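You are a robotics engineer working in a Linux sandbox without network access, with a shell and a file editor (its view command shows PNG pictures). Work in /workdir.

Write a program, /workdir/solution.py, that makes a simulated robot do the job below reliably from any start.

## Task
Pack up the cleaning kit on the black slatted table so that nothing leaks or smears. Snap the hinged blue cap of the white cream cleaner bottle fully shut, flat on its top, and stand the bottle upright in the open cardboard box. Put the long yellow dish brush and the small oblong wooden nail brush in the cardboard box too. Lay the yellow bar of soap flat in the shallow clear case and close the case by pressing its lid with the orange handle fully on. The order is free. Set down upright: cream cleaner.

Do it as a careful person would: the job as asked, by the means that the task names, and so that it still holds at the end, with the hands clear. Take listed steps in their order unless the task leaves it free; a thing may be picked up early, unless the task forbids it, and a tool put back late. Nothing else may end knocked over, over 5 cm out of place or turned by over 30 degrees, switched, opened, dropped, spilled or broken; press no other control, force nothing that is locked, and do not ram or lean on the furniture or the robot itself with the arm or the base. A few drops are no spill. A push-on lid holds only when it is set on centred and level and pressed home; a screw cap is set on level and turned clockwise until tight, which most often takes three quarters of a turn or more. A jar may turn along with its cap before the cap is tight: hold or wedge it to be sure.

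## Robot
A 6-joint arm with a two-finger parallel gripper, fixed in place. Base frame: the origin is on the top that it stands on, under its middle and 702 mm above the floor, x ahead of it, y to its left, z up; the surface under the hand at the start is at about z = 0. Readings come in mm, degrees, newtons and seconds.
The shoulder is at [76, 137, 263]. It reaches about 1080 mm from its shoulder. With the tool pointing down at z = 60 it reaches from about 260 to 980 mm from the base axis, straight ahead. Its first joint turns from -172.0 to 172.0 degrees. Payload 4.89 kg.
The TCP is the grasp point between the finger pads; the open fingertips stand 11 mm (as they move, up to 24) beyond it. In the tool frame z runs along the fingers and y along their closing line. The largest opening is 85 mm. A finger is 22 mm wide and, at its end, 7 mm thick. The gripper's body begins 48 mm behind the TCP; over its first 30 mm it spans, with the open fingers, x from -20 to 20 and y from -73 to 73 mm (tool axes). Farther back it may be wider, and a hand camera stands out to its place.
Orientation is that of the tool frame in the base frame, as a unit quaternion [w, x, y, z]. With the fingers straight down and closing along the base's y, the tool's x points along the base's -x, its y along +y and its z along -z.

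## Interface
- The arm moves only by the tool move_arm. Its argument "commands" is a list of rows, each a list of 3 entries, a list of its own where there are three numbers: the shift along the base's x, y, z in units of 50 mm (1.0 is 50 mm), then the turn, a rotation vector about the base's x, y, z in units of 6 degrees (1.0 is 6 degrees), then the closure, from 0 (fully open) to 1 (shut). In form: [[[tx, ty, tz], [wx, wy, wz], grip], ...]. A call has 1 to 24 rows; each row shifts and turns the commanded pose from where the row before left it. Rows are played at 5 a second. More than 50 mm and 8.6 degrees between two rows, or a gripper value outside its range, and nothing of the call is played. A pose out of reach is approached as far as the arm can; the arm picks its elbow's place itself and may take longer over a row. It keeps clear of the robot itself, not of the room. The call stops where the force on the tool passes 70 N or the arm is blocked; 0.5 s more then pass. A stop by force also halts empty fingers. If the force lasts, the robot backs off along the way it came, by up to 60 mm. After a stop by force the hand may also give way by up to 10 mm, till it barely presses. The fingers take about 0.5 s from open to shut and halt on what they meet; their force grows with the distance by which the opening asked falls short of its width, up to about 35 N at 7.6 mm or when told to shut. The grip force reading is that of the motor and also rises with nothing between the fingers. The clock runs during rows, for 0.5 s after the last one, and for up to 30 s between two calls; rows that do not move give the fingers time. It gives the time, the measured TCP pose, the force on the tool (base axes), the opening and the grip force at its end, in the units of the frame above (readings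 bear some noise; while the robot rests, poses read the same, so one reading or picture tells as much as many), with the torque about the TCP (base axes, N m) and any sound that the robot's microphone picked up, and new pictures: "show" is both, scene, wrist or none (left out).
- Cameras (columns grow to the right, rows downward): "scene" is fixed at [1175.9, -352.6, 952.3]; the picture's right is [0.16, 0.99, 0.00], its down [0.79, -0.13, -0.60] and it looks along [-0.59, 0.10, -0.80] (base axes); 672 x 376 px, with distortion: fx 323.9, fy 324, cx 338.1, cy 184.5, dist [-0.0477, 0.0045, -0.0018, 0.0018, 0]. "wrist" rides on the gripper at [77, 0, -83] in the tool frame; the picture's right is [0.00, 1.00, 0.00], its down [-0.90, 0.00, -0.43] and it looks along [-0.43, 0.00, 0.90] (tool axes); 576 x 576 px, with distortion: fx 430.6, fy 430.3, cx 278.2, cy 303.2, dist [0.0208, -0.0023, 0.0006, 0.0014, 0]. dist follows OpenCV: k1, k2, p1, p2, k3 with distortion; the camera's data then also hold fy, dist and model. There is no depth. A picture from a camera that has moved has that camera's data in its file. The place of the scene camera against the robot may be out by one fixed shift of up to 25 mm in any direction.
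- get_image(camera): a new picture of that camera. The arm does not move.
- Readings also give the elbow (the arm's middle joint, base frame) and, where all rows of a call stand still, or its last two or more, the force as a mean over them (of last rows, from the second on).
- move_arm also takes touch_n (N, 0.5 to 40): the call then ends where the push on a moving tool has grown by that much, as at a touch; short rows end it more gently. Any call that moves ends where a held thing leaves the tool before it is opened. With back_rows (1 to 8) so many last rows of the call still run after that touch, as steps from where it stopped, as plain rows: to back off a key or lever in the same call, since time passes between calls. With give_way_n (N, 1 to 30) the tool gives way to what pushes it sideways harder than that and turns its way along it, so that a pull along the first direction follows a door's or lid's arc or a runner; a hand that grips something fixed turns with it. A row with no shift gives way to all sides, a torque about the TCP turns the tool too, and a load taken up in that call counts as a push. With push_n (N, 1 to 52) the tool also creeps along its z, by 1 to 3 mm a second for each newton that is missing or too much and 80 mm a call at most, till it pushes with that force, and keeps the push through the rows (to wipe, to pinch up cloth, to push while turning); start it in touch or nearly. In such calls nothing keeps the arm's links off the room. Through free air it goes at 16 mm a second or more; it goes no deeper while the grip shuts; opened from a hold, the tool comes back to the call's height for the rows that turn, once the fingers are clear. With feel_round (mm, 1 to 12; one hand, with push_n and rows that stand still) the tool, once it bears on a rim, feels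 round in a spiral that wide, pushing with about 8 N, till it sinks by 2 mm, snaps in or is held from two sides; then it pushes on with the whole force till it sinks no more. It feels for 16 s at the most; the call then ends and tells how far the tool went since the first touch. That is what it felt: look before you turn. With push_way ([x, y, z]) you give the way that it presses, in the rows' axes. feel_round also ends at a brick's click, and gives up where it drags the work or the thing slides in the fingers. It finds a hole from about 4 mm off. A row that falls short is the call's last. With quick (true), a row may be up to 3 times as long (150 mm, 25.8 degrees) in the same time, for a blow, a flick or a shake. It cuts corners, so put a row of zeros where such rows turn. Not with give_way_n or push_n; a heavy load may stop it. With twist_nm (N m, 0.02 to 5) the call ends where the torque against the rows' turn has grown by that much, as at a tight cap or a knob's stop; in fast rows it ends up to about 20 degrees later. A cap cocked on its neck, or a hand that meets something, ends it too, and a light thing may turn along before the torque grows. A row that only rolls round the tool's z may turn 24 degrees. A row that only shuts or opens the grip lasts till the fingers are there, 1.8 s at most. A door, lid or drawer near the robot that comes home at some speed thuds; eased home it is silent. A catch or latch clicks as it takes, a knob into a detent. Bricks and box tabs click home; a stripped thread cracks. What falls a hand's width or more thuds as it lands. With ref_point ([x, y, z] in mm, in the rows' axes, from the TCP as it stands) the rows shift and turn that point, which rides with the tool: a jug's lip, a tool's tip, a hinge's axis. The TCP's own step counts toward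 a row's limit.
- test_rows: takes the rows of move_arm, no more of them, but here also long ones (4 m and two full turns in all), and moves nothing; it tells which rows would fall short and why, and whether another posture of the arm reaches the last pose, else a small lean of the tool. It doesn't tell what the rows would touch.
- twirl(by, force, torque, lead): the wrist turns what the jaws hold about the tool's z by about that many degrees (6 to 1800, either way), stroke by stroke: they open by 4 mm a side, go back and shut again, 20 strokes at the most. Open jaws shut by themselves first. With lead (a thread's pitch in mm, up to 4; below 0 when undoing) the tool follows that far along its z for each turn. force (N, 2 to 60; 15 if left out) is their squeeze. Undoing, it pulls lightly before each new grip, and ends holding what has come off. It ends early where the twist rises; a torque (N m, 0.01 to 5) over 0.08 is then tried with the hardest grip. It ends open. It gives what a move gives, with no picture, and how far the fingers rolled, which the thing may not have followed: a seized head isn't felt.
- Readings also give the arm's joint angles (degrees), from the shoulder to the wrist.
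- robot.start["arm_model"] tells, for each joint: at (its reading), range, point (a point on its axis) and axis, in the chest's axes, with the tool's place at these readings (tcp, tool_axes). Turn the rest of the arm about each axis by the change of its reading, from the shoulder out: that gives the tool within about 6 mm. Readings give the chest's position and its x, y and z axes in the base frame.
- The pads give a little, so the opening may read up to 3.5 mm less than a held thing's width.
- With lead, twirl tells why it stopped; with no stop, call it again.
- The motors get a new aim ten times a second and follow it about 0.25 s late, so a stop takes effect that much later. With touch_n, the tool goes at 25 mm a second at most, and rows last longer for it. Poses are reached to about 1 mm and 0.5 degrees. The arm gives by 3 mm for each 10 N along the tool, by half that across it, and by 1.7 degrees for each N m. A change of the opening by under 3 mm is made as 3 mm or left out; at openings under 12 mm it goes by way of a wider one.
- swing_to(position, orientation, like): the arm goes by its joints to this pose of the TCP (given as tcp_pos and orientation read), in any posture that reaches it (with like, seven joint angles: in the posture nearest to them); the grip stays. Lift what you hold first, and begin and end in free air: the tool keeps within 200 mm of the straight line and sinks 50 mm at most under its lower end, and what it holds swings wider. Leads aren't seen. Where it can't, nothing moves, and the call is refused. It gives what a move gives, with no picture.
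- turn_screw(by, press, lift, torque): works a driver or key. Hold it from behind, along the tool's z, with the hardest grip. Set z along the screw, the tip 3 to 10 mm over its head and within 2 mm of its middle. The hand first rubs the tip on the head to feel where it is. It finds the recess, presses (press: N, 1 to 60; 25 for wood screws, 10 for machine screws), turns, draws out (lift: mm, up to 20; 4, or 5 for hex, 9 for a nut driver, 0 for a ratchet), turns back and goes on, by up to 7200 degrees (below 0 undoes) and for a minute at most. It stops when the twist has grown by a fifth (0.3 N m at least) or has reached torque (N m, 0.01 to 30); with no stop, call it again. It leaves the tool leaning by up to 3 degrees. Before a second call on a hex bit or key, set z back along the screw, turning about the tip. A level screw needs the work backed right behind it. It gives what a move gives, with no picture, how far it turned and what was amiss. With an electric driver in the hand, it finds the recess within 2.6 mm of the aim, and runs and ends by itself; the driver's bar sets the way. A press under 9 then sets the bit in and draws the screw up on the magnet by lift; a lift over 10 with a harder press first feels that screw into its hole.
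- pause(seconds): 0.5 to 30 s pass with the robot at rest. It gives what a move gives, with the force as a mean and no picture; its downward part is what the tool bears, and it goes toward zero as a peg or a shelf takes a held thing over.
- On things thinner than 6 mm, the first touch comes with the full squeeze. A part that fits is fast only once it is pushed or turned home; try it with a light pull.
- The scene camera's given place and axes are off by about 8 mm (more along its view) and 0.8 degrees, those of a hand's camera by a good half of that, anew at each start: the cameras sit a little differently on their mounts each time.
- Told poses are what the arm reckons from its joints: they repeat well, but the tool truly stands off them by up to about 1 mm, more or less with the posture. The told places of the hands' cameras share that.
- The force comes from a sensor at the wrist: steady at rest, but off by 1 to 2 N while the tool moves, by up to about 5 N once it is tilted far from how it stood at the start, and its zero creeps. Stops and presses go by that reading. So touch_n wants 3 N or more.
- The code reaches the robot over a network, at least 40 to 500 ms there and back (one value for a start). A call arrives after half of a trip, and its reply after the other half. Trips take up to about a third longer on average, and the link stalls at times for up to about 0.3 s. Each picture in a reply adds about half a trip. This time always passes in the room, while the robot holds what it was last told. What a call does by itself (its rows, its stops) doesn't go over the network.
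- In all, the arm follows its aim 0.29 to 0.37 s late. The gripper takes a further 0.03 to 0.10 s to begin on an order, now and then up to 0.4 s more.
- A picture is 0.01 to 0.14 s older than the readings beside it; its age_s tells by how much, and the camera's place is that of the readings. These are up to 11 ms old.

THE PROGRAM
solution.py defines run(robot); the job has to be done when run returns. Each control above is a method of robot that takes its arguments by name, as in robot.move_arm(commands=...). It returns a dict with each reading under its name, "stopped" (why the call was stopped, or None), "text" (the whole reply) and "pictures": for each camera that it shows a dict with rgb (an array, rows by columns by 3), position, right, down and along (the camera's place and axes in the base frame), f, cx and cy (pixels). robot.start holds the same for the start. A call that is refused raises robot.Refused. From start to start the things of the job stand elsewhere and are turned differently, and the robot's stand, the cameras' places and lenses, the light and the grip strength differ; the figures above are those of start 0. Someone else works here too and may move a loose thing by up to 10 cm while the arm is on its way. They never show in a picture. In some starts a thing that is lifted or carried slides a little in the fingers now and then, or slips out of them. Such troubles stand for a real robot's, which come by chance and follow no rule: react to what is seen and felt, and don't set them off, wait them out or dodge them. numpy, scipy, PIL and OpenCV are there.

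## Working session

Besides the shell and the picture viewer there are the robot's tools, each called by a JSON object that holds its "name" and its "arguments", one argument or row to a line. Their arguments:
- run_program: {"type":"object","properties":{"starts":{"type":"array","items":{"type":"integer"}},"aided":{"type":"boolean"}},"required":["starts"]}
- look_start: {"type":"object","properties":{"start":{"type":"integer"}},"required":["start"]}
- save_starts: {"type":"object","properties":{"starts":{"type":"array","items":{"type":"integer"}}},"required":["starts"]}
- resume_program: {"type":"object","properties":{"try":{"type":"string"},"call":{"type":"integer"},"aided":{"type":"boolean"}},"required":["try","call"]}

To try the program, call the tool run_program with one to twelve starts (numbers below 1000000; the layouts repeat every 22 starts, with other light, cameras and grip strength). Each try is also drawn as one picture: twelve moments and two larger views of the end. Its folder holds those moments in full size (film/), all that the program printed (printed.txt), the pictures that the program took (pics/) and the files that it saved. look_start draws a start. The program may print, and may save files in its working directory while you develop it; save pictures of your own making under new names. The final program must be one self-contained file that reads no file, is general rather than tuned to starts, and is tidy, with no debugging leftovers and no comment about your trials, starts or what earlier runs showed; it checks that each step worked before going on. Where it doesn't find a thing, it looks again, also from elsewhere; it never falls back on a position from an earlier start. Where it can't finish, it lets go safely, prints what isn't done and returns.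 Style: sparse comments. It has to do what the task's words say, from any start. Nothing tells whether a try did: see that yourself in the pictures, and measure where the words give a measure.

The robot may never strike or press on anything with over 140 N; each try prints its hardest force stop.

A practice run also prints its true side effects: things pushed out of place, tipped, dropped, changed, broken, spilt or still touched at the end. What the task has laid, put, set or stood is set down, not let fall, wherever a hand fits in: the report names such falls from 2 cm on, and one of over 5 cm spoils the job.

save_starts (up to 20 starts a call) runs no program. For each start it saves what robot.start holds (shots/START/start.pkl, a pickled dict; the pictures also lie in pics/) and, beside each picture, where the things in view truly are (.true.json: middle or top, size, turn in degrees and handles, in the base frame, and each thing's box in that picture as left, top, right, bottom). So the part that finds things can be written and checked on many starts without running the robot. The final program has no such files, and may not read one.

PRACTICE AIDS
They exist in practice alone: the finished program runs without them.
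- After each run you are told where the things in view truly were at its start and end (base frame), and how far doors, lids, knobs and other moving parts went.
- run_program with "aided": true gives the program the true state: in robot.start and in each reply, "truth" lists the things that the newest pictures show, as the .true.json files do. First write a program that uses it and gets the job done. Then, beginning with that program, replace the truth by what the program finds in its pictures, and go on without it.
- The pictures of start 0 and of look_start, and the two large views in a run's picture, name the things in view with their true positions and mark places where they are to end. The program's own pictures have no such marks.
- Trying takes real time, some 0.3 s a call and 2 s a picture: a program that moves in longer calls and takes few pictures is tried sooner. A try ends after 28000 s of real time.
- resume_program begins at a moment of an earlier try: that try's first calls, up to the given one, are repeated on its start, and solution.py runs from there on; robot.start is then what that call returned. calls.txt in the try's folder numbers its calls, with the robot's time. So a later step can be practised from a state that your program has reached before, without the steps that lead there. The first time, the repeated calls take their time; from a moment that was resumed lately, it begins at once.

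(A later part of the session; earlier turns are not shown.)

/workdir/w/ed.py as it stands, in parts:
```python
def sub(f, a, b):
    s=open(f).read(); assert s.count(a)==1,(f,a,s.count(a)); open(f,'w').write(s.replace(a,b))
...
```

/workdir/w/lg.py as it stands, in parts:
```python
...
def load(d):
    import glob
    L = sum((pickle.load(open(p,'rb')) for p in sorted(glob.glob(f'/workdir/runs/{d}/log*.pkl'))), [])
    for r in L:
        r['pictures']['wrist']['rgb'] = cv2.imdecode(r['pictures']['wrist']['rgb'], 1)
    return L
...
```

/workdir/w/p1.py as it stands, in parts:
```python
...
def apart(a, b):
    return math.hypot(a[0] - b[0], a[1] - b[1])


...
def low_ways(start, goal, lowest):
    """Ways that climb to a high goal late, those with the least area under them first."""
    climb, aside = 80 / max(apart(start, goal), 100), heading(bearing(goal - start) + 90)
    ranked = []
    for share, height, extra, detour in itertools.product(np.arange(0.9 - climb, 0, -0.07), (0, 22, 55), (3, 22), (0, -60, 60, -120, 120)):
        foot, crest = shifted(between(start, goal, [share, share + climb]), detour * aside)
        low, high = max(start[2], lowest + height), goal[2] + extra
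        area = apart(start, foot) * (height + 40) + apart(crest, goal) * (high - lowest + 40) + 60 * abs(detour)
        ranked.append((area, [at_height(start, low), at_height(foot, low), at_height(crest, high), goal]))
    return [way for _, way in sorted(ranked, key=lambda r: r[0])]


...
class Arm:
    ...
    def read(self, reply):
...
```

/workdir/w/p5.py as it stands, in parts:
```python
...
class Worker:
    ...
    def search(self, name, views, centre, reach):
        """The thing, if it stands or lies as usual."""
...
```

```bash
cd /workdir/w && sed -n '421,$p' p5.py; cat mk.sh; cat dev.py
```

```text
    def fold_handle(self, lid):
        """Rolls the lid's raised handle down under the closed fingers."""
        arm = self.arm
        bar = lid.placed([turned(0, 0, -swing) @ [0, -BAR, 0] for swing in np.linspace(lid.swing, 0, 8)])
        poses = np.array([make_pose(bar[0] + 52 * UP, lid.yaw + turn) for turn in (-90, 90)])
        pose = poses[clearances(poses, hand_balls(0), self.obstacles("lid")).min(1).argmax()]
        arm.set_opening(0)
        self.confirm("lid", self.go(pose))
        if not arm.feel(shifted(pose, -34 * UP), speed=1.5):
            raise Setback("the handle was not under the fingers")
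        arm.move(*[shifted(arm.pose, point - bar[0]) for point in bar[1:]], speed=4.0)
        arm.lift(60)

    def measure_case(self):
        """Makes sure that the soap lies in the case, and takes the case's place from two opposite views."""
        self.eye.calibrate()
        case = self.find("case")
        self.find("soap")
        if not in_place("soap", self.known):
            self.done.discard("soap")
            raise Setback("the soap does not lie in the case")
        other = self.look(case.placed([0, 0, CASE_TOP]), CLOSE_LOOK["case"][1], self.arm.pose[3] + 180)
        again = self.search("case", [other], case.point, 290) or case
        self.known["case"] = Spot((case.x + again.x) / 2, (case.y + again.y) / 2, case.yaw + wrap(again.yaw - case.yaw, 180) / 2)

    def close_case(self):
        if "lid" not in self.unsettled or self.find("lid").z < PIVOT_ON_TABLE + 6:
            self.measure_case()
        lid = self.find("lid")
        if lid.swing > 14:
            self.fold_handle(lid)
            lid = self.find("lid")
        if lid.swing > 30:
            raise Setback("the lid's handle stands up")
        if "lid" not in self.unsettled:
            self.home["lid"] = lid
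        self.idle_push = self.arm.push()
        self.pick("lid")
        pose, case = self.bring(), self.known["case"]
        if not any(self.seat_lid(pose, case.placed([x, y, 0])) for x, y in ((0, 0), (0, 3), (0, -3), (3, 0), (-3, 0))):
            raise Setback("the lid did not snap on")
        self.let_go(HOVER)

    def work(self):
        steps = {"cap": ("shutting the cap", self.shut_cap),
                 "nail brush": ("packing the nail brush", lambda: self.pack("nail brush")),
                 "dish brush": ("packing the dish brush", lambda: self.pack("dish brush")),
                 "bottle": ("standing the bottle in the box", lambda: self.pack("bottle")),
                 "soap": ("laying the soap in the case", lambda: self.pack("soap")),
                 "lid": ("closing the case", self.close_case),
                 "check": ("making sure of the packed bottle and its cap", self.shut_cap)}
        for round_ in range(5):
            # once the bottle stands in the box, the hand has little room there
            brushes = {"nail brush", "dish brush"} if round_ < 2 else set()
            first = {"bottle": {"cap"} | brushes, "lid": {"soap"}, "check": {"bottle"}}
            for (name, (words, step)), _ in itertools.product(steps.items(), range(3)):
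                if name not in self.done and first.get(name, set()) <= self.done:
                    try:
                        step()
                        self.done.add(name)
                    except Setback as setback:
                        print(f"Setback in {words}: {setback}")
                        self.recover()
        return [words for name, (words, _) in steps.items() if name not in self.done]


def run(robot):
    job = Job(robot)
    for _ in range(3):
        try:
            job.take_stock()
            break
        except Setback as setback:
            print(f"Setback in looking over the table: {setback}")
            job.recover()
    left = job.work()
    job.recover()
    print("Not done: " + "; ".join(left) if left else "The cleaning kit is packed.")
#!/bin/bash
cd /workdir/w; cat p1.py p2.py p3.py p4.py p5.py $1 > ../solution.py; python -m pyflakes ../solution.py 2>/dev/null | head; python -c "import ast;ast.parse(open('/workdir/solution.py').read())"; wc -l ../solution.py


# ================= development hooks
import pickle, time as _time, os as _os, zlib as _zlib
np.set_printoptions(precision=1, suppress=True, linewidth=200)
_T, _LOG, _OUT = {}, [], open('dev.txt', 'w')
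_N = {'soap': 'bar of soap', 'bottle': 'cream cleaner', 'box': 'dispatch carton', 'case': 'clear case', 'lid': 'clear case lid'}
def _p(*a): print(*a, file=_OUT, flush=True)
def _s(s): return 'None' if s is None else '(%.1f %.1f %.1f y%.1f p%.0f r%.0f sw%.0f s%.2f)' % (s.x, s.y, s.z, s.yaw, s.pitch, s.roll, s.swing, s.score)
def _t(n):
    t = _T.get(_N.get(n, n))
    if not t: return ''
    return 'T%s y%s t%s' % (t['centre'], t.get('yaw'), t.get('tilt')) + (' piv%s h%s' % (_T['case handle']['pivot'], _T['case handle']['now']) if n == 'lid' and 'case handle' in _T else '') + (' cap%s' % _T['cream cleaner flip lid']['now'] if n == 'bottle' and 'cream cleaner flip lid' in _T else '')
def _e(n, s):
    t = _T.get(_N.get(n, n))
    if not t or s is None: return ''
    return 'err%s' % (s.placed([0, 0, {'soap': 15, 'nail brush': 17, 'dish brush': 20, 'bottle': 103, 'box': 65, 'case': 17, 'lid': -7}[n]]) - t['centre'])
_calls = [0]
_read = Arm.read
def _r(self, reply):
    _read(self, reply); _calls[0] += 1
    for t in reply.get('truth') or []:
        if 'centre' in t:
            o = _T.get(t['name'])
            if o and ('brush' not in t['name'] or t['name'] in ('nail brush', 'dish brush')) and 'handle' not in t['name'] and 'flip' not in t['name'] and np.linalg.norm(np.subtract(o['centre'], t['centre'])) > 3 and not (_J and _J[0].hold and _N.get(_J[0].hold.name, _J[0].hold.name) == t['name']):
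                _p('      moved', t['name'], o['centre'], '->', t['centre'], o.get('yaw'), t.get('yaw'), 't', t.get('tilt'), 'tcp', self.point)
            _T[t['name']] = t
    heard = [l for l in reply['text'].split('\n') if l.startswith('heard')]
    if heard or (reply['stopped'] and 'changed' not in reply['stopped']): _p('      #%d' % (_calls[0] - 1), heard, (reply['stopped'] or '')[:60], self.point, 'open', self.opening)
Arm.read = _r
_J = []
def _wrap(cls, name, fmt):
    f = getattr(cls, name)
    def g(self, *a, **k):
        if cls is not Arm and not _J: _J.append(self)
        try: r = f(self, *a, **k)
        except Setback as e:
            _p('  !! #%d' % (_calls[0] - 1), name, [x for x in a if isinstance(x, str)], e); raise
        m = fmt(self, r, *a)
        if m: _p('#%d t%.0f' % (_calls[0] - 1, (self if cls is Arm else self.arm).reply['time_s']), name, m)
        return r
    setattr(cls, name, g)
_wrap(Worker, 'take_stock', lambda s, r: str(s.eye.mount) + ' ' + ' '.join('%s %.2f' % (n, v.score) for n, v in s.known.items()))
_wrap(Worker, 'search', lambda s, r, n, v, *a: len(v) < 2 and '%s %s %s %s' % (n, _s(r), _e(n, r), _t(n) if r is None else ''))
_wrap(Worker, 'search_anyhow', lambda s, r, n, v, *a: '%s %s %s %s' % (n, _s(r), _e(n, r), _t(n)))
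_fs = fit_shape; _last = [None]
def fit_shape(*a, **k): _last[0] = _fs(*a, **k); return _last[0]
_wrap(Worker, 'still_there', lambda s, r, n, *a: '%s %s d=%s dyaw %.1f s%.2f %s' % (n, bool(r), s.known[n].local(_last[0].point)[:2], wrap(_last[0].yaw - s.known[n].yaw), _last[0].score, _e(n, s.known[n])))
_wrap(Worker, 'grasp', lambda s, r, n, p, o: '%s open %.1f pose %s local %s' % (n, s.arm.opening, s.arm.pose, s.known[n].local(s.arm.point)))
_wrap(Worker, 'pick', lambda s, r, n: '')
_wrap(Worker, 'bring', lambda s, r: '%s held %s %s' % (r, _e(s.hold.name, s.known[s.hold.name]), _t(s.hold.name)))
_wrap(Worker, 'target_moved', lambda s, r, v: ('MOVED' if r else 'no') + (' %.2f' % agreement('soap', [v], s.known['soap'], parts_of('lid', s.known['lid'])) if s.hold.name == 'lid' else ''))
_wrap(Worker, 'lower', lambda s, r, *a: '%.1f' % r)
_wrap(Worker, 'put_back', lambda s, r, *a: 'ok')
_wrap(Job, 'pack', lambda s, r, n: '%s DONE %s' % (n, _t(n)))
_wrap(Job, 'shut_cap', lambda s, r: 'DONE height %.1f %s' % (s.cap_height, _t('bottle')))
_wrap(Job, 'seat_lid', lambda s, r, p, aim: '%s aim %s %s case %s' % (r, aim[:2], _t('lid'), _t('case')))
_wrap(Job, 'fold_handle', lambda s, r, *a: _t('lid'))
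_wrap(Job, 'close_case', lambda s, r: 'DONE %s' % _t('lid'))
_wrap(Arm, 'press', lambda s, r, *a: 'snapped %s z %.1f' % (s.snapped(), s.point[2]))
_fh = find_held_lid
def find_held_lid(v, spot, tool):
    r = _fh(v, spot, tool); (tool.z < 80 or r.roll < -8 or r.score < 0.85) and _p('   held lid', _s(r), 'off', (r.point - spot.point)[:2], 'tcp z %.1f' % tool.z, _t('lid')); return r
_pic = Worker.picture
def _picture(self):
    v = _pic(self); r = dict(self.arm.reply); c = dict(r['pictures']['wrist']); c['rgb'] = cv2.imencode('.png', c['rgb'])[1]
    r['pictures'] = {'wrist': c}; r.pop('wrist', None)
    r.update(call=_calls[0] - 1, T=dict(_T), known={n: dict(vars(s)) for n, s in self.known.items()}, held=self.hold and self.hold.name, mount=self.eye.mount.copy(), gain=self.eye.gain.copy())
    _LOG.append(r); return v
Worker.picture = _picture
_run = run
def run(robot):
    t = _time.process_time()
    try: _run(robot)
    finally:
        [pickle.dump(_LOG[k:k + 60], open('log%s.pkl' % (k // 60 or ''), 'wb')) for k in range(0, len(_LOG), 60)]; _p('cpu %.0f pictures %d' % (_time.process_time() - t, len(_LOG)))
```

```bash
cd /workdir/w && cat t_route.py; cat sm.sh; cat drop.py; cat tilt.py; cat ed.py; ls; ls ../runs | tail -5
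```

```text
src=open('t_plan.py').read().split("if __name__")[0]; exec(src)
IM=[]
for i in range(22):
    im=np.zeros((330,330,3),np.uint8); P=lambda q:np.int32(np.column_stack([(300-np.atleast_2d(q)[:,1])*0.3,(1150-np.atleast_2d(q)[:,0])*0.3]))
    for b in blocks(layout(i),[]): cv2.polylines(im,[P(Spot(b[0],b[1],b[3]).placed([[x*b[4],y*b[5],0] for x,y in((1,1),(1,-1),(-1,-1),(-1,1))]))],True,(120,120,120))
    cv2.putText(im,str(i),(3,14),0,0.5,(255,255,255)); IM.append(im)
    K=layout(i); out=[]
    for n in ('nail brush','dish brush','bottle'):
        H=HANDLING[n]; B=blocks(K,[n]); g,o=plan_grasp(n,K[n],K,B,[])
        h=Hold(n,K[n],g); p,w=best_place(h,places(n,K,B),B,g); t=time.time()
        st=shifted(g,[0,0,40]); way,room=route(st,shifted(p,[0,0,H.rise]),np.vstack([hand_balls(H.width),h.balls()]),B,H.carried+h.point[2],H.sag)
        out.append('%s %s r%.0f %.1fs'%(n[:4],' '.join('%.0f@%.0f'%(apart(q,st),q[2]-h.point[2]) for q in way),room,time.time()-t))
        K[n]=h.spot(p); q=sampled([st]+way,8)
        for a in q: u=np.clip((a[2]-h.point[2]-40)/150,0,1); cv2.circle(im,tuple(map(int,P(a)[0])),1,(0,int(255*(1-u)),int(255*u)),-1)
    print(i,' | '.join(out))
cv2.imwrite('sheet.png',np.vstack([np.hstack((IM+[0*im]*2)[k:k+6]) for k in range(0,24,6)]))
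#!/bin/bash
# summary of noteworthy lines of the runs matching $1
for d in /workdir/runs/$1*; do echo "== $(basename $d)"; grep -E "!!|moved [a-z]|heard: thud|MOVED|False|None|anyhow|fold|put_back|left the tool" $d/dev.txt | grep -v "target_moved no" | grep -vE "!! #[0-9]+ (pick|pack|close_case) " | cut -c1-${2:-170} | head -${3:-14}; done
# ---- deliberate drops
_rng = [None]; _left = {'nail brush': 1, 'dish brush': 1, 'bottle': 1, 'soap': 1, 'lid': 1}; _armed = [None]
_bring = Worker.bring
def _b(self):
    n = self.hold.name
    if _rng[0] is None: _rng[0] = np.random.default_rng(int(abs(self.eye.mount).sum() * 1e4))
    if _left.get(n): _left[n] -= 1; _armed[0] = _rng[0].uniform(0.1, 0.97)
    try: return _bring(self)
    finally: _armed[0] = None
Worker.bring = _b
_play = Arm.play
def _pl(self, steps, show='none', **o):
    if _armed[0] is not None and self.loaded and len(steps) > 4:
        k = max(1, min(int(_armed[0] * len(steps)), len(steps) - 2)); f = _armed[0]; _armed[0] = None
        row = lambda s, c: [[float(v) / 50 for v in s[:3]], [float(v) / 6 for v in s[3:]], c]
        c = float(np.interp(self.opening + 3.5, [0, 17.2, 25.6, 37.9, 60.1, 85.3], [1, 0.8, 0.7, 0.55, 0.3, 0]))
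        rows = [row(s, 1.0) for s in steps[:k]] + [row(s, c) for s in steps[k:k + 2]] + [row(np.zeros(6), c)] * 4 + [row(np.zeros(6), 1.0)] * 3
        while len(rows) > 24: n = min(24, len(rows) - 24); self.read(self.robot.move_arm(commands=rows[:n])); rows = rows[n:]
        self.read(self.robot.move_arm(commands=rows)); _p('  == DROP at %.2f' % f, self.point, self.opening)
        if self.opening > 3: _p('  == still held')
        raise Setback('dropped on purpose')
    return _play(self, steps, show, **o)
Arm.play = _pl
# ---- deliberate tipping of the lid
_once = [1]; _pick = Worker.pick
def _about(pose, point, axis, angle, n=6):
    out = []
    for a in np.linspace(0, angle, n + 1)[1:]:
        R = Rotation.from_rotvec(a * axis, degrees=True).as_matrix()
        out.append(poses_from([point + R @ (pose[:3] - point)], (R @ tool_axes(pose))[None])[0])
    return out
def _pk(self, name):
    if name != 'lid' or not _once[0]: return _pick(self, name)
    _once[0] = 0; arm = self.arm; lid = self.known['lid']
    self.grasp(name, *plan_grasp(name, lid, self.known, self.obstacles(name), []))
    start = arm.pose; ax = lid.axes[:, 0]
    self.hold = Hold(name, lid, arm.pose)
    arm.move(*_about(arm.pose, lid.point, ax, -40), speed=8.0)
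    bar = lid.placed(turned(0, 0, -40) @ [0, -BAR, 0])
    arm.release(14); arm.move(*_about(arm.pose, bar, ax, 80), speed=12.0); arm.set_opening(0); arm.loaded = True
    arm.lift(130); bar = bar + 130 * UP
    arm.move(*_about(arm.pose, bar, ax, -40), speed=12.0); self.glance()
    _p('  == TIPPED', arm.pose, arm.opening, _t('lid'))
    arm.move(at_height(arm.pose, 140), speed=14.0)
Worker.pick = _pk
def sub(f, a, b):
    s=open(f).read(); assert s.count(a)==1,(f,a,s.count(a)); open(f,'w').write(s.replace(a,b))
def between(f, a, b, new):
    s=open(f).read(); i=s.index(a); j=s.index(b,i+1) if b else len(s); open(f,'w').write(s[:i]+new+s[j:])
a.png
a.txt
b.png
b.txt
boxviews.pkl
c.png
cam.py
collect.py
data.py
dev.py
drop.py
ed.py
fallen.pkl
lg.py
lib0.py
m0.png
m12.png
mk.sh
mont.py
mounts.pkl
mw0.png
o0.txt
o1.txt
off.py
old
p1.py
p2.py
p3.py
p4.bak
p4.py
p4r.py
p5.py
sheet.png
sm.sh
t1.py
t10.py
t11.py
t12.py
t13.py
t14.py
t15.py
t16.py
t17.py
t18.py
t19.py
t2.py
t20.py
t3.py
t4.py
t5.py
t6.py
t7.py
t8.py
t9.py
t_cal.py
t_case.py
t_case0.py
t_col.py
t_fit.py
t_mc.py
t_mc2.py
t_p11.py
t_plan.py
t_route.py
t_shape.py
t_shape2.py
t_v2.py
t_v3.py
t_v4.py
t_vis.py
tab.py
tilt.py
025_start50
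025_start51
025_start52
025_start53
025_start54
```

```bash
cd /workdir/w && cat t_plan.py; python - <<'E'
import json,glob
for i in (0,7,11):
    f=glob.glob(f'/workdir/shots/{i}/pics/*scene.true.json')[0]
    d=json.load(open(f))
    d=d if isinstance(d,list) else d.get('things',d)
    for t in d: print(i,{k:v for k,v in t.items() if k in('name','centre','size','yaw','top')})
E
```

```text
for f in ('p1','p2','p3','p4'): exec(open(f+'.py').read())
import os; V=os.environ.get('V')
import json,glob,time,sys
np.set_printoptions(precision=0,suppress=True,linewidth=200)
def layout(i):
    T={}
    for f in glob.glob(f'/workdir/shots/{i}/pics/*scene.true.json'):
        j=json.load(open(f)); j=j if isinstance(j,list) else j['things']
        for t in j:
            if 'centre' in t and t['name'] not in T: T[t['name']]=t
    S=lambda n:Spot(*T[n]['centre'][:2],T[n]['yaw'])
    K={'box':S('dispatch carton'),'case':S('clear case'),'soap':S('bar of soap'),'nail brush':S('nail brush'),'dish brush':S('dish brush'),'bottle':S('cream cleaner')}
    K['bottle'].yaw=bearing(np.subtract(T['cream cleaner']['centre'],T['cream cleaner flip lid']['pivot'])); K['bottle'].swing=0
    K['lid']=Spot(*{1:(602,-543),3:(602,-543),9:(567,-649),11:(708,-649),13:(708,-649),14:(708,-649),19:(708,-649),17:(638,-578)}.get(i,(567,-579)),-45,14,roll=-4)
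    return K
def blocks(K,skip): return STAND+[b for n,s in K.items() if n not in skip for b in blocks_of(n,s)]
if __name__=='__main__':
  for i in map(int,sys.argv[1:]):
    K=layout(i); t=time.time(); print('layout',i,'box',K['box'].point[:2],K['box'].yaw,'shoulder in box',K['box'].local(SHOULDER)[:2])
    for n in ('nail brush','dish brush','bottle','soap','lid'):
        H=HANDLING[n]
        B=blocks(K,[n]+(['case','soap'] if n=='lid' else []))
        try: g,o=plan_grasp(n,K[n],K,B,[])
        except Setback: print('  NO PLAN',n); continue
        h=Hold(n,K[n],g); p,w=best_place(h,places(n,K,B),B,g); s=h.spot(p); tg=K[H.target]
        way,room=route(shifted(g,[0,0,40]),shifted(p,[0,0,H.rise]),np.vstack([hand_balls(H.width),h.balls()]),blocks(K,[n]),H.carried+h.point[2])
        r1,r2,r3=room_above(g,hand_balls(o),B,(0,30,60,90))[0],room_above(p,hand_balls(H.width+12),B,(0,40,80))[0],gaps(s.placed(H.balls[:,:3])[None],H.balls[:,3],B).min()
        if V and n!='lid' and n!='soap' or min(r1,r2)<10 or (r3<10 or room<11) and n!='lid' or abs(g[4])>11 or abs(h.point[0]-H.grips[0][0])>5 or o!=H.opening: print('  %-10s'%n,'along %4.0f lean %4.0f open %d'%(h.point[0],g[4],o),'room %3.0f %3.0f'%(r1,r2),'thing %3.0f'%r3,'at',tg.local(s.point)[:2],round(wrap(s.yaw-tg.yaw)),round(s.roll),'turn',round(p[3]-g[3]),'route %3.0f z %3.0f'%(room,max(q[2] for q in way)))
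        K[n]=s
    print('   %.1fs'%(time.time()-t))
0 {'name': 'cream cleaner flip lid', 'centre': [532.0, 24.0, 224.0]}
0 {'name': 'cream cleaner', 'centre': [549.0, 49.0, 103.0], 'size': [80.0, 46.0, 205.0], 'yaw': 145.0}
0 {'name': 'carton', 'top': [820.0, -50.0, 6.0], 'size': [301.0, 181.0], 'yaw': 125.0}
0 {'name': 'dish brush', 'centre': [188.0, -303.0, 20.0], 'size': [250.0, 50.0, 39.0], 'yaw': 16.0}
0 {'name': 'dispatch carton', 'centre': [821.0, -47.0, 65.0], 'size': [348.0, 227.0, 130.0], 'yaw': 125.0}
0 {'name': 'nail brush', 'centre': [522.0, -141.0, 17.0], 'size': [95.0, 36.0, 34.0], 'yaw': -102.0}
0 {'name': 'bar of soap', 'centre': [438.0, -217.0, 15.0], 'size': [87.0, 57.0, 30.0], 'yaw': 94.0}
0 {'name': 'clear case', 'top': [652.0, -345.0, 4.0], 'size': [249.0, 139.0], 'yaw': 140.0}
0 {'name': 'clear case', 'centre': [652.0, -345.0, 17.0], 'size': [265.0, 155.0, 34.0], 'yaw': 140.0}
0 {'name': 'laundry brush', 'centre': [363.0, 167.0, 36.0], 'size': [80.0, 64.0, 24.0], 'yaw': 50.0}
0 {'name': 'laundry brush sleeve', 'centre': [362.0, 165.0, 16.0]}
0 {'name': 'flat brush', 'centre': [340.0, 57.0, 13.0], 'size': [146.0, 49.0, 9.0], 'yaw': 34.0}
0 {'name': 'flat brush sleeve', 'centre': [338.0, 55.0, 8.0]}
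0 {'name': 'shoe brush sleeve', 'centre': [498.0, 249.0, 12.0]}
0 {'name': 'ladle sleeve', 'centre': [334.0, 231.0, 9.0]}
7 {'name': 'cream cleaner flip lid', 'centre': [518.0, 90.0, 224.0]}
7 {'name': 'cream cleaner', 'centre': [549.0, 86.0, 103.0], 'size': [80.0, 46.0, 205.0], 'yaw': 84.0}
7 {'name': 'carton', 'top': [793.0, -12.0, 6.0], 'size': [301.0, 181.0], 'yaw': -39.0}
7 {'name': 'dish brush', 'centre': [344.0, -372.0, 20.0], 'size': [250.0, 50.0, 39.0], 'yaw': -112.0}
7 {'name': 'dispatch carton', 'centre': [793.0, -16.0, 65.0], 'size': [348.0, 227.0, 130.0], 'yaw': -39.0}
7 {'name': 'nail brush', 'centre': [647.0, -412.0, 17.0], 'size': [95.0, 36.0, 34.0], 'yaw': 148.0}
7 {'name': 'bar of soap', 'centre': [452.0, -214.0, 15.0], 'size': [87.0, 57.0, 30.0], 'yaw': 141.0}
7 {'name': 'clear case', 'top': [707.0, -283.0, 4.0], 'size': [249.0, 139.0], 'yaw': -45.0}
7 {'name': 'clear case', 'centre': [707.0, -283.0, 17.0], 'size': [265.0, 155.0, 34.0], 'yaw': -45.0}
11 {'name': 'cream cleaner flip lid', 'centre': [653.0, -70.0, 224.0]}
11 {'name': 'cream cleaner', 'centre': [682.0, -61.0, 103.0], 'size': [80.0, 46.0, 205.0], 'yaw': 106.0}
11 {'name': 'carton', 'top': [972.0, -136.0, 6.0], 'size': [301.0, 181.0], 'yaw': -38.0}
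11 {'name': 'dish brush', 'centre': [465.0, -486.0, 20.0], 'size': [250.0, 50.0, 39.0], 'yaw': 84.0}
11 {'name': 'dispatch carton', 'centre': [972.0, -140.0, 65.0], 'size': [348.0, 227.0, 130.0], 'yaw': -38.0}
11 {'name': 'nail brush', 'centre': [412.0, -296.0, 17.0], 'size': [95.0, 36.0, 34.0], 'yaw': 136.0}
11 {'name': 'bar of soap', 'centre': [574.0, -218.0, 15.0], 'size': [87.0, 57.0, 30.0], 'yaw': -176.0}
11 {'name': 'clear case', 'top': [808.0, -340.0, 4.0], 'size': [249.0, 139.0], 'yaw': -32.0}
11 {'name': 'clear case', 'centre': [808.0, -340.0, 17.0], 'size': [265.0, 155.0, 34.0], 'yaw': -32.0}
11 {'name': 'laundry brush', 'centre': [505.0, 96.0, 36.0], 'size': [80.0, 64.0, 24.0], 'yaw': 50.0}
11 {'name': 'flat brush', 'centre': [482.0, -14.0, 13.0], 'size': [146.0, 49.0, 9.0], 'yaw': 34.0}
11 {'name': 'laundry brush sleeve', 'centre': [503.0, 94.0, 16.0]}
11 {'name': 'flat brush sleeve', 'centre': [479.0, -15.0, 8.0]}
11 {'name': 'sauce ladle sleeve', 'centre': [377.0, -25.0, 7.0]}
11 {'name': 'shoe brush sleeve', 'centre': [640.0, 178.0, 12.0]}
11 {'name': 'ladle sleeve', 'centre': [475.0, 160.0, 9.0]}
```

```bash
cd /workdir/w && python - <<'E'
from ed import *
sub('p1.py',"""    ranked = []
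    for share, height, extra, detour in itertools.product(np.arange(0.9 - climb, 0, -0.07), (0, 22, 55), (3, 22), (0, -60, 60, -120, 120)):
""","""    detours, ranked = [d for d in (0, -60, 60, -120) if abs(d) < 0.18 * apart(start, goal)], []
    for share, height, extra, detour in itertools.product(np.arange(0.9 - climb, 0, -0.07), (0, 22, 55), (3, 22), detours):
""")
s=open('t_route.py').read()
s=s.replace("    cv2.putText","""    for f in glob.glob(f'/workdir/shots/{i}/pics/*.true.json'):
        j=json.load(open(f)); j=j if isinstance(j,list) else j['things']
        for t in j:
            if 'sleeve' in t['name'] or t['name'] in ('laundry brush','flat brush'): cv2.circle(im,tuple(map(int,P(t['centre'])[0])),12,(255,120,0),1)
    cv2.putText""")
open('t_route.py','w').write(s)
E
python t_route.py
```

```text
0 nail 0@95 76@95 155@195 326@192 r40 0.0s | dish 0@62 363@62 452@205 700@202 r28 0.1s | bott 0@180 219@180 219@166 r40 0.0s
1 nail 0@62 85@62 164@193 352@190 r27 0.1s | dish 0@62 402@62 481@224 631@202 r15 0.1s | bott 25@40 105@169 256@166 r34 0.0s
2 nail 0@62 399@62 480@193 636@190 r27 0.0s | dish 0@62 412@62 497@205 673@202 r12 0.0s | bott 0@95 8@95 88@188 260@166 r34 0.1s
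3 nail 17@40 96@195 288@192 r52 0.0s | dish 0@62 330@62 413@205 623@202 r11 0.1s | bott 0@95 7@95 87@188 213@166 r39 0.0s
4 nail 0@62 191@62 266@195 415@192 r27 0.1s | dish 0@62 351@62 438@205 672@202 r28 0.1s | bott 0@95 14@95 92@188 276@166 r41 0.0s
5 nail 0@62 63@62 141@195 306@192 r46 0.0s | dish 0@62 376@62 459@205 684@202 r28 0.1s | bott 39@40 119@169 292@166 r34 0.0s
6 nail 0@62 168@62 244@195 425@192 r29 0.1s | dish 0@62 294@62 376@224 633@202 r26 0.1s | bott 0@95 0@95 79@188 196@166 r35 0.0s
7 nail 0@62 147@62 227@193 369@190 r27 0.0s | dish 0@62 239@62 319@205 610@202 r28 0.1s | bott 0@180 245@180 245@166 r47 0.1s
8 nail 0@62 237@62 320@195 479@192 r27 0.0s | dish 0@62 457@62 542@205 729@202 r29 0.0s | bott 93@40 173@188 314@166 r36 0.0s
9 nail 0@62 172@62 253@195 422@192 r27 0.0s | dish 0@62 350@62 439@205 677@202 r29 0.1s | bott 0@160 216@166 r24 0.0s
10 nail 168@40 249@195 417@192 r29 0.0s | dish 254@40 338@205 665@202 r40 0.1s | bott 52@40 131@188 245@166 r31 0.0s
11 nail 0@62 318@62 399@195 592@192 r27 0.0s | dish 0@62 340@62 422@224 631@202 r26 0.1s | bott 0@180 205@180 205@166 r47 0.0s
12 nail 0@62 216@62 298@214 442@192 r27 0.0s | dish 0@62 292@62 374@205 630@202 r15 0.1s | bott 119@40 194@169 343@166 r34 0.1s
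13 nail 0@62 495@62 580@214 711@192 r27 0.0s | dish 0@62 483@62 567@224 769@202 r28 0.1s | bott 0@180 191@180 191@166 r46 0.0s
14 nail 0@62 263@62 343@195 654@192 r27 0.1s | dish 0@62 327@62 409@205 687@202 r28 0.1s | bott 119@40 199@188 322@166 r37 0.0s
15 nail 0@62 355@62 439@195 590@192 r27 0.0s | dish 0@62 332@62 416@205 628@202 r6 0.1s | bott 9@40 89@169 263@166 r34 0.0s
16 nail 0@62 432@62 515@195 685@192 r23 0.1s | dish 0@62 202@62 282@205 606@202 r13 0.1s | bott 73@40 153@188 253@166 r33 0.0s
17 nail 0@62 251@62 333@195 498@192 r27 0.0s | dish 0@62 278@62 360@205 607@202 r30 0.1s | bott 0@160 148@166 r27 0.0s
18 nail 0@62 352@62 436@195 589@192 r27 0.0s | dish 0@62 347@62 437@205 678@202 r25 0.1s | bott 0@180 224@180 224@166 r47 0.1s
19 nail 0@95 13@95 92@195 275@192 r45 0.0s | dish 0@62 359@62 441@205 660@202 r29 0.1s | bott 0@180 216@180 216@166 r47 0.0s
20 nail 0@62 245@62 327@195 487@192 r27 0.0s | dish 0@62 284@62 366@224 616@202 r26 0.1s | bott 53@40 132@169 282@166 r34 0.0s
21 nail 115@40 195@195 414@192 r35 0.1s | dish 0@62 414@62 499@205 676@202 r28 0.0s | bott 0@180 176@180 176@166 r44 0.0s
```

View /workdir/w/sheet.png

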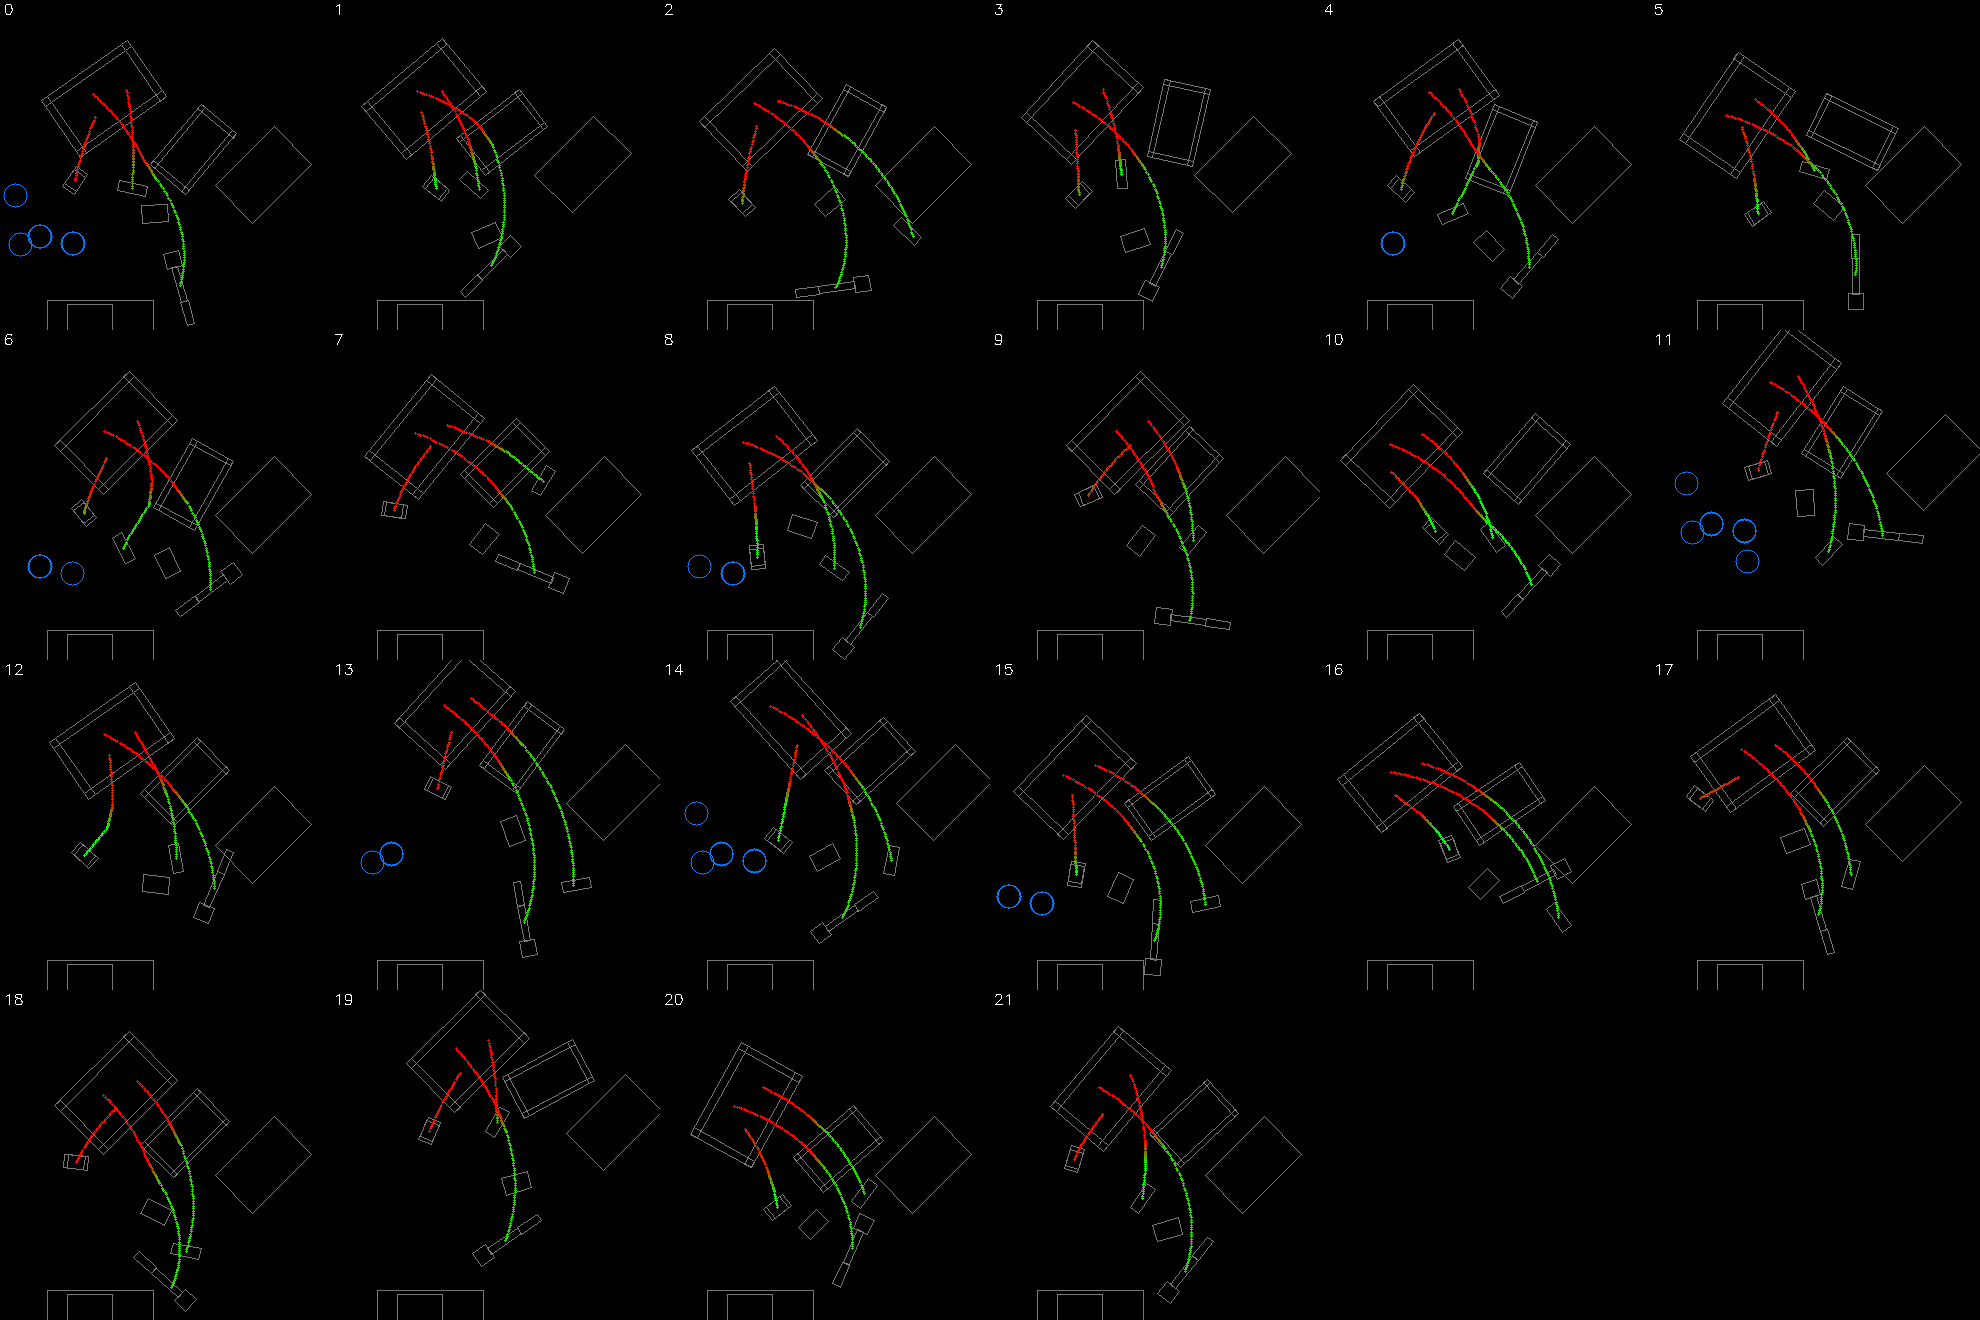

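```bash
cd /workdir/runs && grep -h -B3 " bring " 0{18,19,20,21,22,23,24}_*/dev.txt | grep " bring " | grep -v "^  !!" | sed -E 's/.*held (err\[[^]]*\]).*t([0-9.a-zA-Z]+)( .*)?$/\1 tilt \2/' | awk '{print $NF}' | sort -n | uniq -c | sort -k2 -n | tail -30; grep -h " bring " 0{18,19,20,21,22,23,24}_*/dev.txt | head -12 | cut -c1-200
```

```text
     44 0
     16 1
      8 2
     10 3
      6 4
      1 5
      1 6
      3 10
      8 11
     22 12
      1 13
      1 14
      2 16
      2 17
      8 24
      2 25
      7 26
      1 27
      1 28
      1 89
      1 157
#63 t157 bring [ 847.3 -127.3   35.4  -32.7    0.2  -12. ] held err[ 0.  -0.7  0.1] T[846.0, -128.0, 209.0] y148.0 t12
#85 t219 bring [838.5 -35.8  40.  -43.1   0.   12.1] held err[-1.7 -0.7 -0.5] T[835.0, -28.0, 223.0] y-43.0 t12
#108 t274 bring [741.  -18.6 215.7  34.8  -0.2  -0.2] held err[ 0.7  0.2 -0.1] T[739.0, -19.0, 269.0] y127.0 t1 cap0.3
#131 t325 bring [ 652.4 -345.1   31.4  109.9    0.1   -0.1] held err[-0.1 -0.7 -0. ] T[653.0, -345.0, 65.0] y110.0 t3
#158 t387 bring [ 635.4 -365.1   62.7  -39.9   -0.2   -0. ] held err[1.  0.8 0.2] T[651.0, -346.0, 80.0] y-40.0 t0 piv[653.0, -345.0, 87.0] h0.1
#40 t119 bring [ 995.1 -189.    37.5 -168.6    9.4   24. ] held err[-1.4  0.6 -0.1] T[998.0, -194.0, 210.0] y-173.0 t24
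#65 t185 bring [973.9 -97.7  40.3 141.7   0.3 -23.7] held err[-7.6  5.4  3.8] T[993.0, -105.0, 219.0] y140.0 t26
#85 t236 bring [ 876.3 -122.3  214.9   51.9   -0.2    0.2] held err[ 0.5  1.6 -0.4] T[877.0, -124.0, 270.0] y138.0 t0 cap0.5
#109 t294 bring [ 809.1 -338.4   32.6 -181.7    0.2    0.5] held err[ 0.3  0.7 -0.1] T[808.0, -339.0, 65.0] y178.0 t2
#136 t357 bring [ 793.2 -361.1   64.   -31.7  -10.1   -0. ] held err[-0.1  2.3 -0. ] T[808.0, -341.0, 81.0] y-32.0 t0 piv[809.0, -340.0, 88.0] h0.1
  !! #42 bring [] dropped on purpose
#63 t162 bring [803.  -38.9  36.3 -21.8  -0.1 -12.1] held err[ 1.1  4.4 22.2] T[801.0, -46.0, 186.0] y158.0 t12grep: 018_*/dev.txt: No such file or directory
grep: 019_*/dev.txt: No such file or directory
grep: 018_*/dev.txt: No such file or directory
grep: 019_*/dev.txt: No such file or directory
```

```bash
cd /workdir/runs && for f in 0{1,2}*/dev.txt; do grep -h " bring " $f | grep "held err" | python -c "
import sys,re
for l in sys.stdin:
    m=re.search(r'bring \[(.*?)\] held err\[(.*?)\].* t(\d+)',l)
    if not m: continue
    p=list(map(float,m[1].split())); e=list(map(float,m[2].split())); t=int(m[3])
    if max(map(abs,e))>4 or abs(t-abs(p[5]))>3: print('$f',l.strip()[:150])
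"; done | head -50
```

```text
020_start11/dev.txt #65 t185 bring [973.9 -97.7  40.3 141.7   0.3 -23.7] held err[-7.6  5.4  3.8] T[993.0, -105.0, 219.0] y140.0 t26
021_start10/dev.txt #63 t162 bring [803.  -38.9  36.3 -21.8  -0.1 -12.1] held err[ 1.1  4.4 22.2] T[801.0, -46.0, 186.0] y158.0 t12
021_start10/dev.txt #162 t398 bring [ 696.8   33.7  210.3 -134.6  -44.4   -0. ] held err[5.2 6.  3. ] T[688.0, 24.0, 266.0] y-45.0 t1 cap0.1
021_start10/dev.txt #206 t496 bring [ 718.5 -386.5   34.5  -40.9  -10.2    0.1] held err[-0.5  0.3  0.1] T[720.0, -389.0, 65.0] y-40.0 t12
021_start12/dev.txt #168 t452 bring [ 860.7  -69.   210.6 -101.4  -39.5    0. ] held err[1.2 6.1 0.4] T[859.0, -79.0, 268.0] y70.0 t4 cap-0.0
021_start12/dev.txt #217 t575 bring [ 748.8 -385.2   30.9  -72.2    0.2   -0.1] held err[ 1.4 -1.8  2.9] T[748.0, -384.0, 62.0] y108.0 t10
021_start15/dev.txt #365 t978 bring [822.6 -50.1  38.1  -1.4   9.6 -12.5] held err[  1.2  -0.6 -12.5] T[795.0, -51.0, 222.0] y178.0 t17
021_start15/dev.txt #399 t1062 bring [822.4 -49.7  38.1  -1.3   9.9 -12.8] held err[  1.5  -0.8 -12.3] T[796.0, -51.0, 221.0] y178.0 t17
021_start15/dev.txt #594 t1583 bring [822.6 -50.2  38.6  -1.6  10.1 -12.9] held err[  1.7  -0.3 -12.8] T[795.0, -52.0, 222.0] y179.0 t16
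021_start15/dev.txt #628 t1664 bring [822.1 -49.2  38.2  -1.3   9.8 -12.7] held err[  1.6  -0.6 -11.8] T[795.0, -52.0, 222.0] y179.0 t16
022_start20/dev.txt #63 t182 bring [776.4  28.4  41.2 -19.2 -10.   12. ] held err[ 4.1 -3.3  1.5] T[764.0, 37.0, 220.0] y-17.0 t11
022_start20/dev.txt #109 t294 bring [ 620.3 -295.7   31.7  -18.5    0.2   -0.3] held err[ 1.1 -1.2  1.9] T[620.0, -295.0, 63.0] y-19.0 t5
023_start23/dev.txt #66 t198 bring [837.2   6.   39.2 -37.8   0.2  12. ] held err[ 3.8 -5.   1.5] T[827.0, 18.0, 221.0] y-37.0 t11
023_start25/dev.txt #60 t181 bring [816.6  11.   39.6 -37.6   0.1  24. ] held err[-8.5  4.9  4. ] T[836.0, 3.0, 218.0] y141.0 t26
023_start25/dev.txt #105 t295 bring [ 739.9 -328.4   31.5  -42.7    0.3   -0.1] held err[-0.1 -0.9  0.4] T[741.0, -328.0, 65.0] y-42.0 t4
023_start27/dev.txt #60 t165 bring [810.4 -68.3  36.1 -79.2 -19.6   0.1] held err[-0.6  2.   6.9] T[811.0, -71.0, 201.0] y-79.0 t89
023_start27/dev.txt #82 t224 bring [775.5  22.8  39.2 -27.6  -0.   12. ] held err[ 3.2 -4.4  1.8] T[764.0, 34.0, 220.0] y-27.0 t11
023_start28/dev.txt #155 t410 bring [ 636.3 -346.3   31.4 -179.6   -0.1   -0.1] held err[ 0.4  0.4 -0.2] T[635.0, -346.0, 65.0] y-179.0 t4
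023_start28/dev.txt #285 t735 bring [831.1 -61.6  51.8 142.2 -27.4 -27.3] held err[  1.1   1.1 -10.9] T[829.0, -46.0, 234.0] y-46.0 t157
023_start35/dev.txt #69 t202 bring [998.3 -75.7  40.1 -41.8   0.1  24. ] held err[0.7 1.3 0.5] T[1008.0, -80.0, 222.0] y138.0 t28
024_start22/dev.txt #111 t299 bring [ 650.1 -345.3   32.1  109.9    0.3   -0.2] held err[ 0.5 -0.5  0.2] T[650.0, -345.0, 64.0] y110.0 t4
024_start30/dev.txt #109 t290 bring [704.6 -14.2 210.6 -95.3 -40.4   0. ] held err[ 4.1 45.3 -9. ] T[700.0, -63.0, 277.0] y19.0 t26 cap0.3
024_start30/dev.txt #159 t420 bring [ 670.7 -316.9   31.6  -75.3    0.1    0.1] held err[ 0.3  1.7 -0.2] T[671.0, -318.0, 65.0] y105.0 t4
024_start36/dev.txt #114 t314 bring [ 814.3 -399.    31.7  -78.     0.2   -0.1] held err[ 0.9  0.8 -1.9] T[814.0, -399.0, 67.0] y102.0 t6
024_start38/dev.txt #44 t129 bring [804.5 -45.1  35.9 -28.2  -0.1 -12. ] held err[ 6.  -3.3  0.2] T[798.0, -44.0, 209.0] y152.0 t12
024_start39/dev.txt #149 t438 bring [ 724.1 -336.1   62.4  -45.1   -0.2   -0.1] held err[1.5 2.7 3.6] T[741.0, -320.0, 77.0] y-46.0 t4 piv[742.0, -318.0, 85.0] h5.2
```

```bash
cd /workdir/w && grep -n '"white"' p*.py | grep -v p4r; ./mk.sh dev.py
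```

```text
p2.py:73:        if "white" not in self.masks:
p2.py:76:            self.masks["white"] = np.where(pale, value > 1.4 * self.surround(value, 130), -1)
p2.py:77:        return self.masks["white"]
p3.py:80:    "tuft": ("white", [np.vstack([ring(25, 25, 1), ring(20.5, 20.5, 23), ring(20.5, 20.5, 34)]) + [98, 0, 0]]),
p3.py:81:    "bristles": ("white", [np.vstack([ring(45, 16, 1, 6), ring(47, 18, 21, 6), ring(47, 18, 33, 6)])]),
p3.py:82:    "body": ("white", [np.vstack([ring(22, 39, 5, 2.5), ring(23, 40, 100, 2.5), ring(22, 35, 150, 2.5), ring(20, 21, 186)])]),
1716 ../solution.py
```

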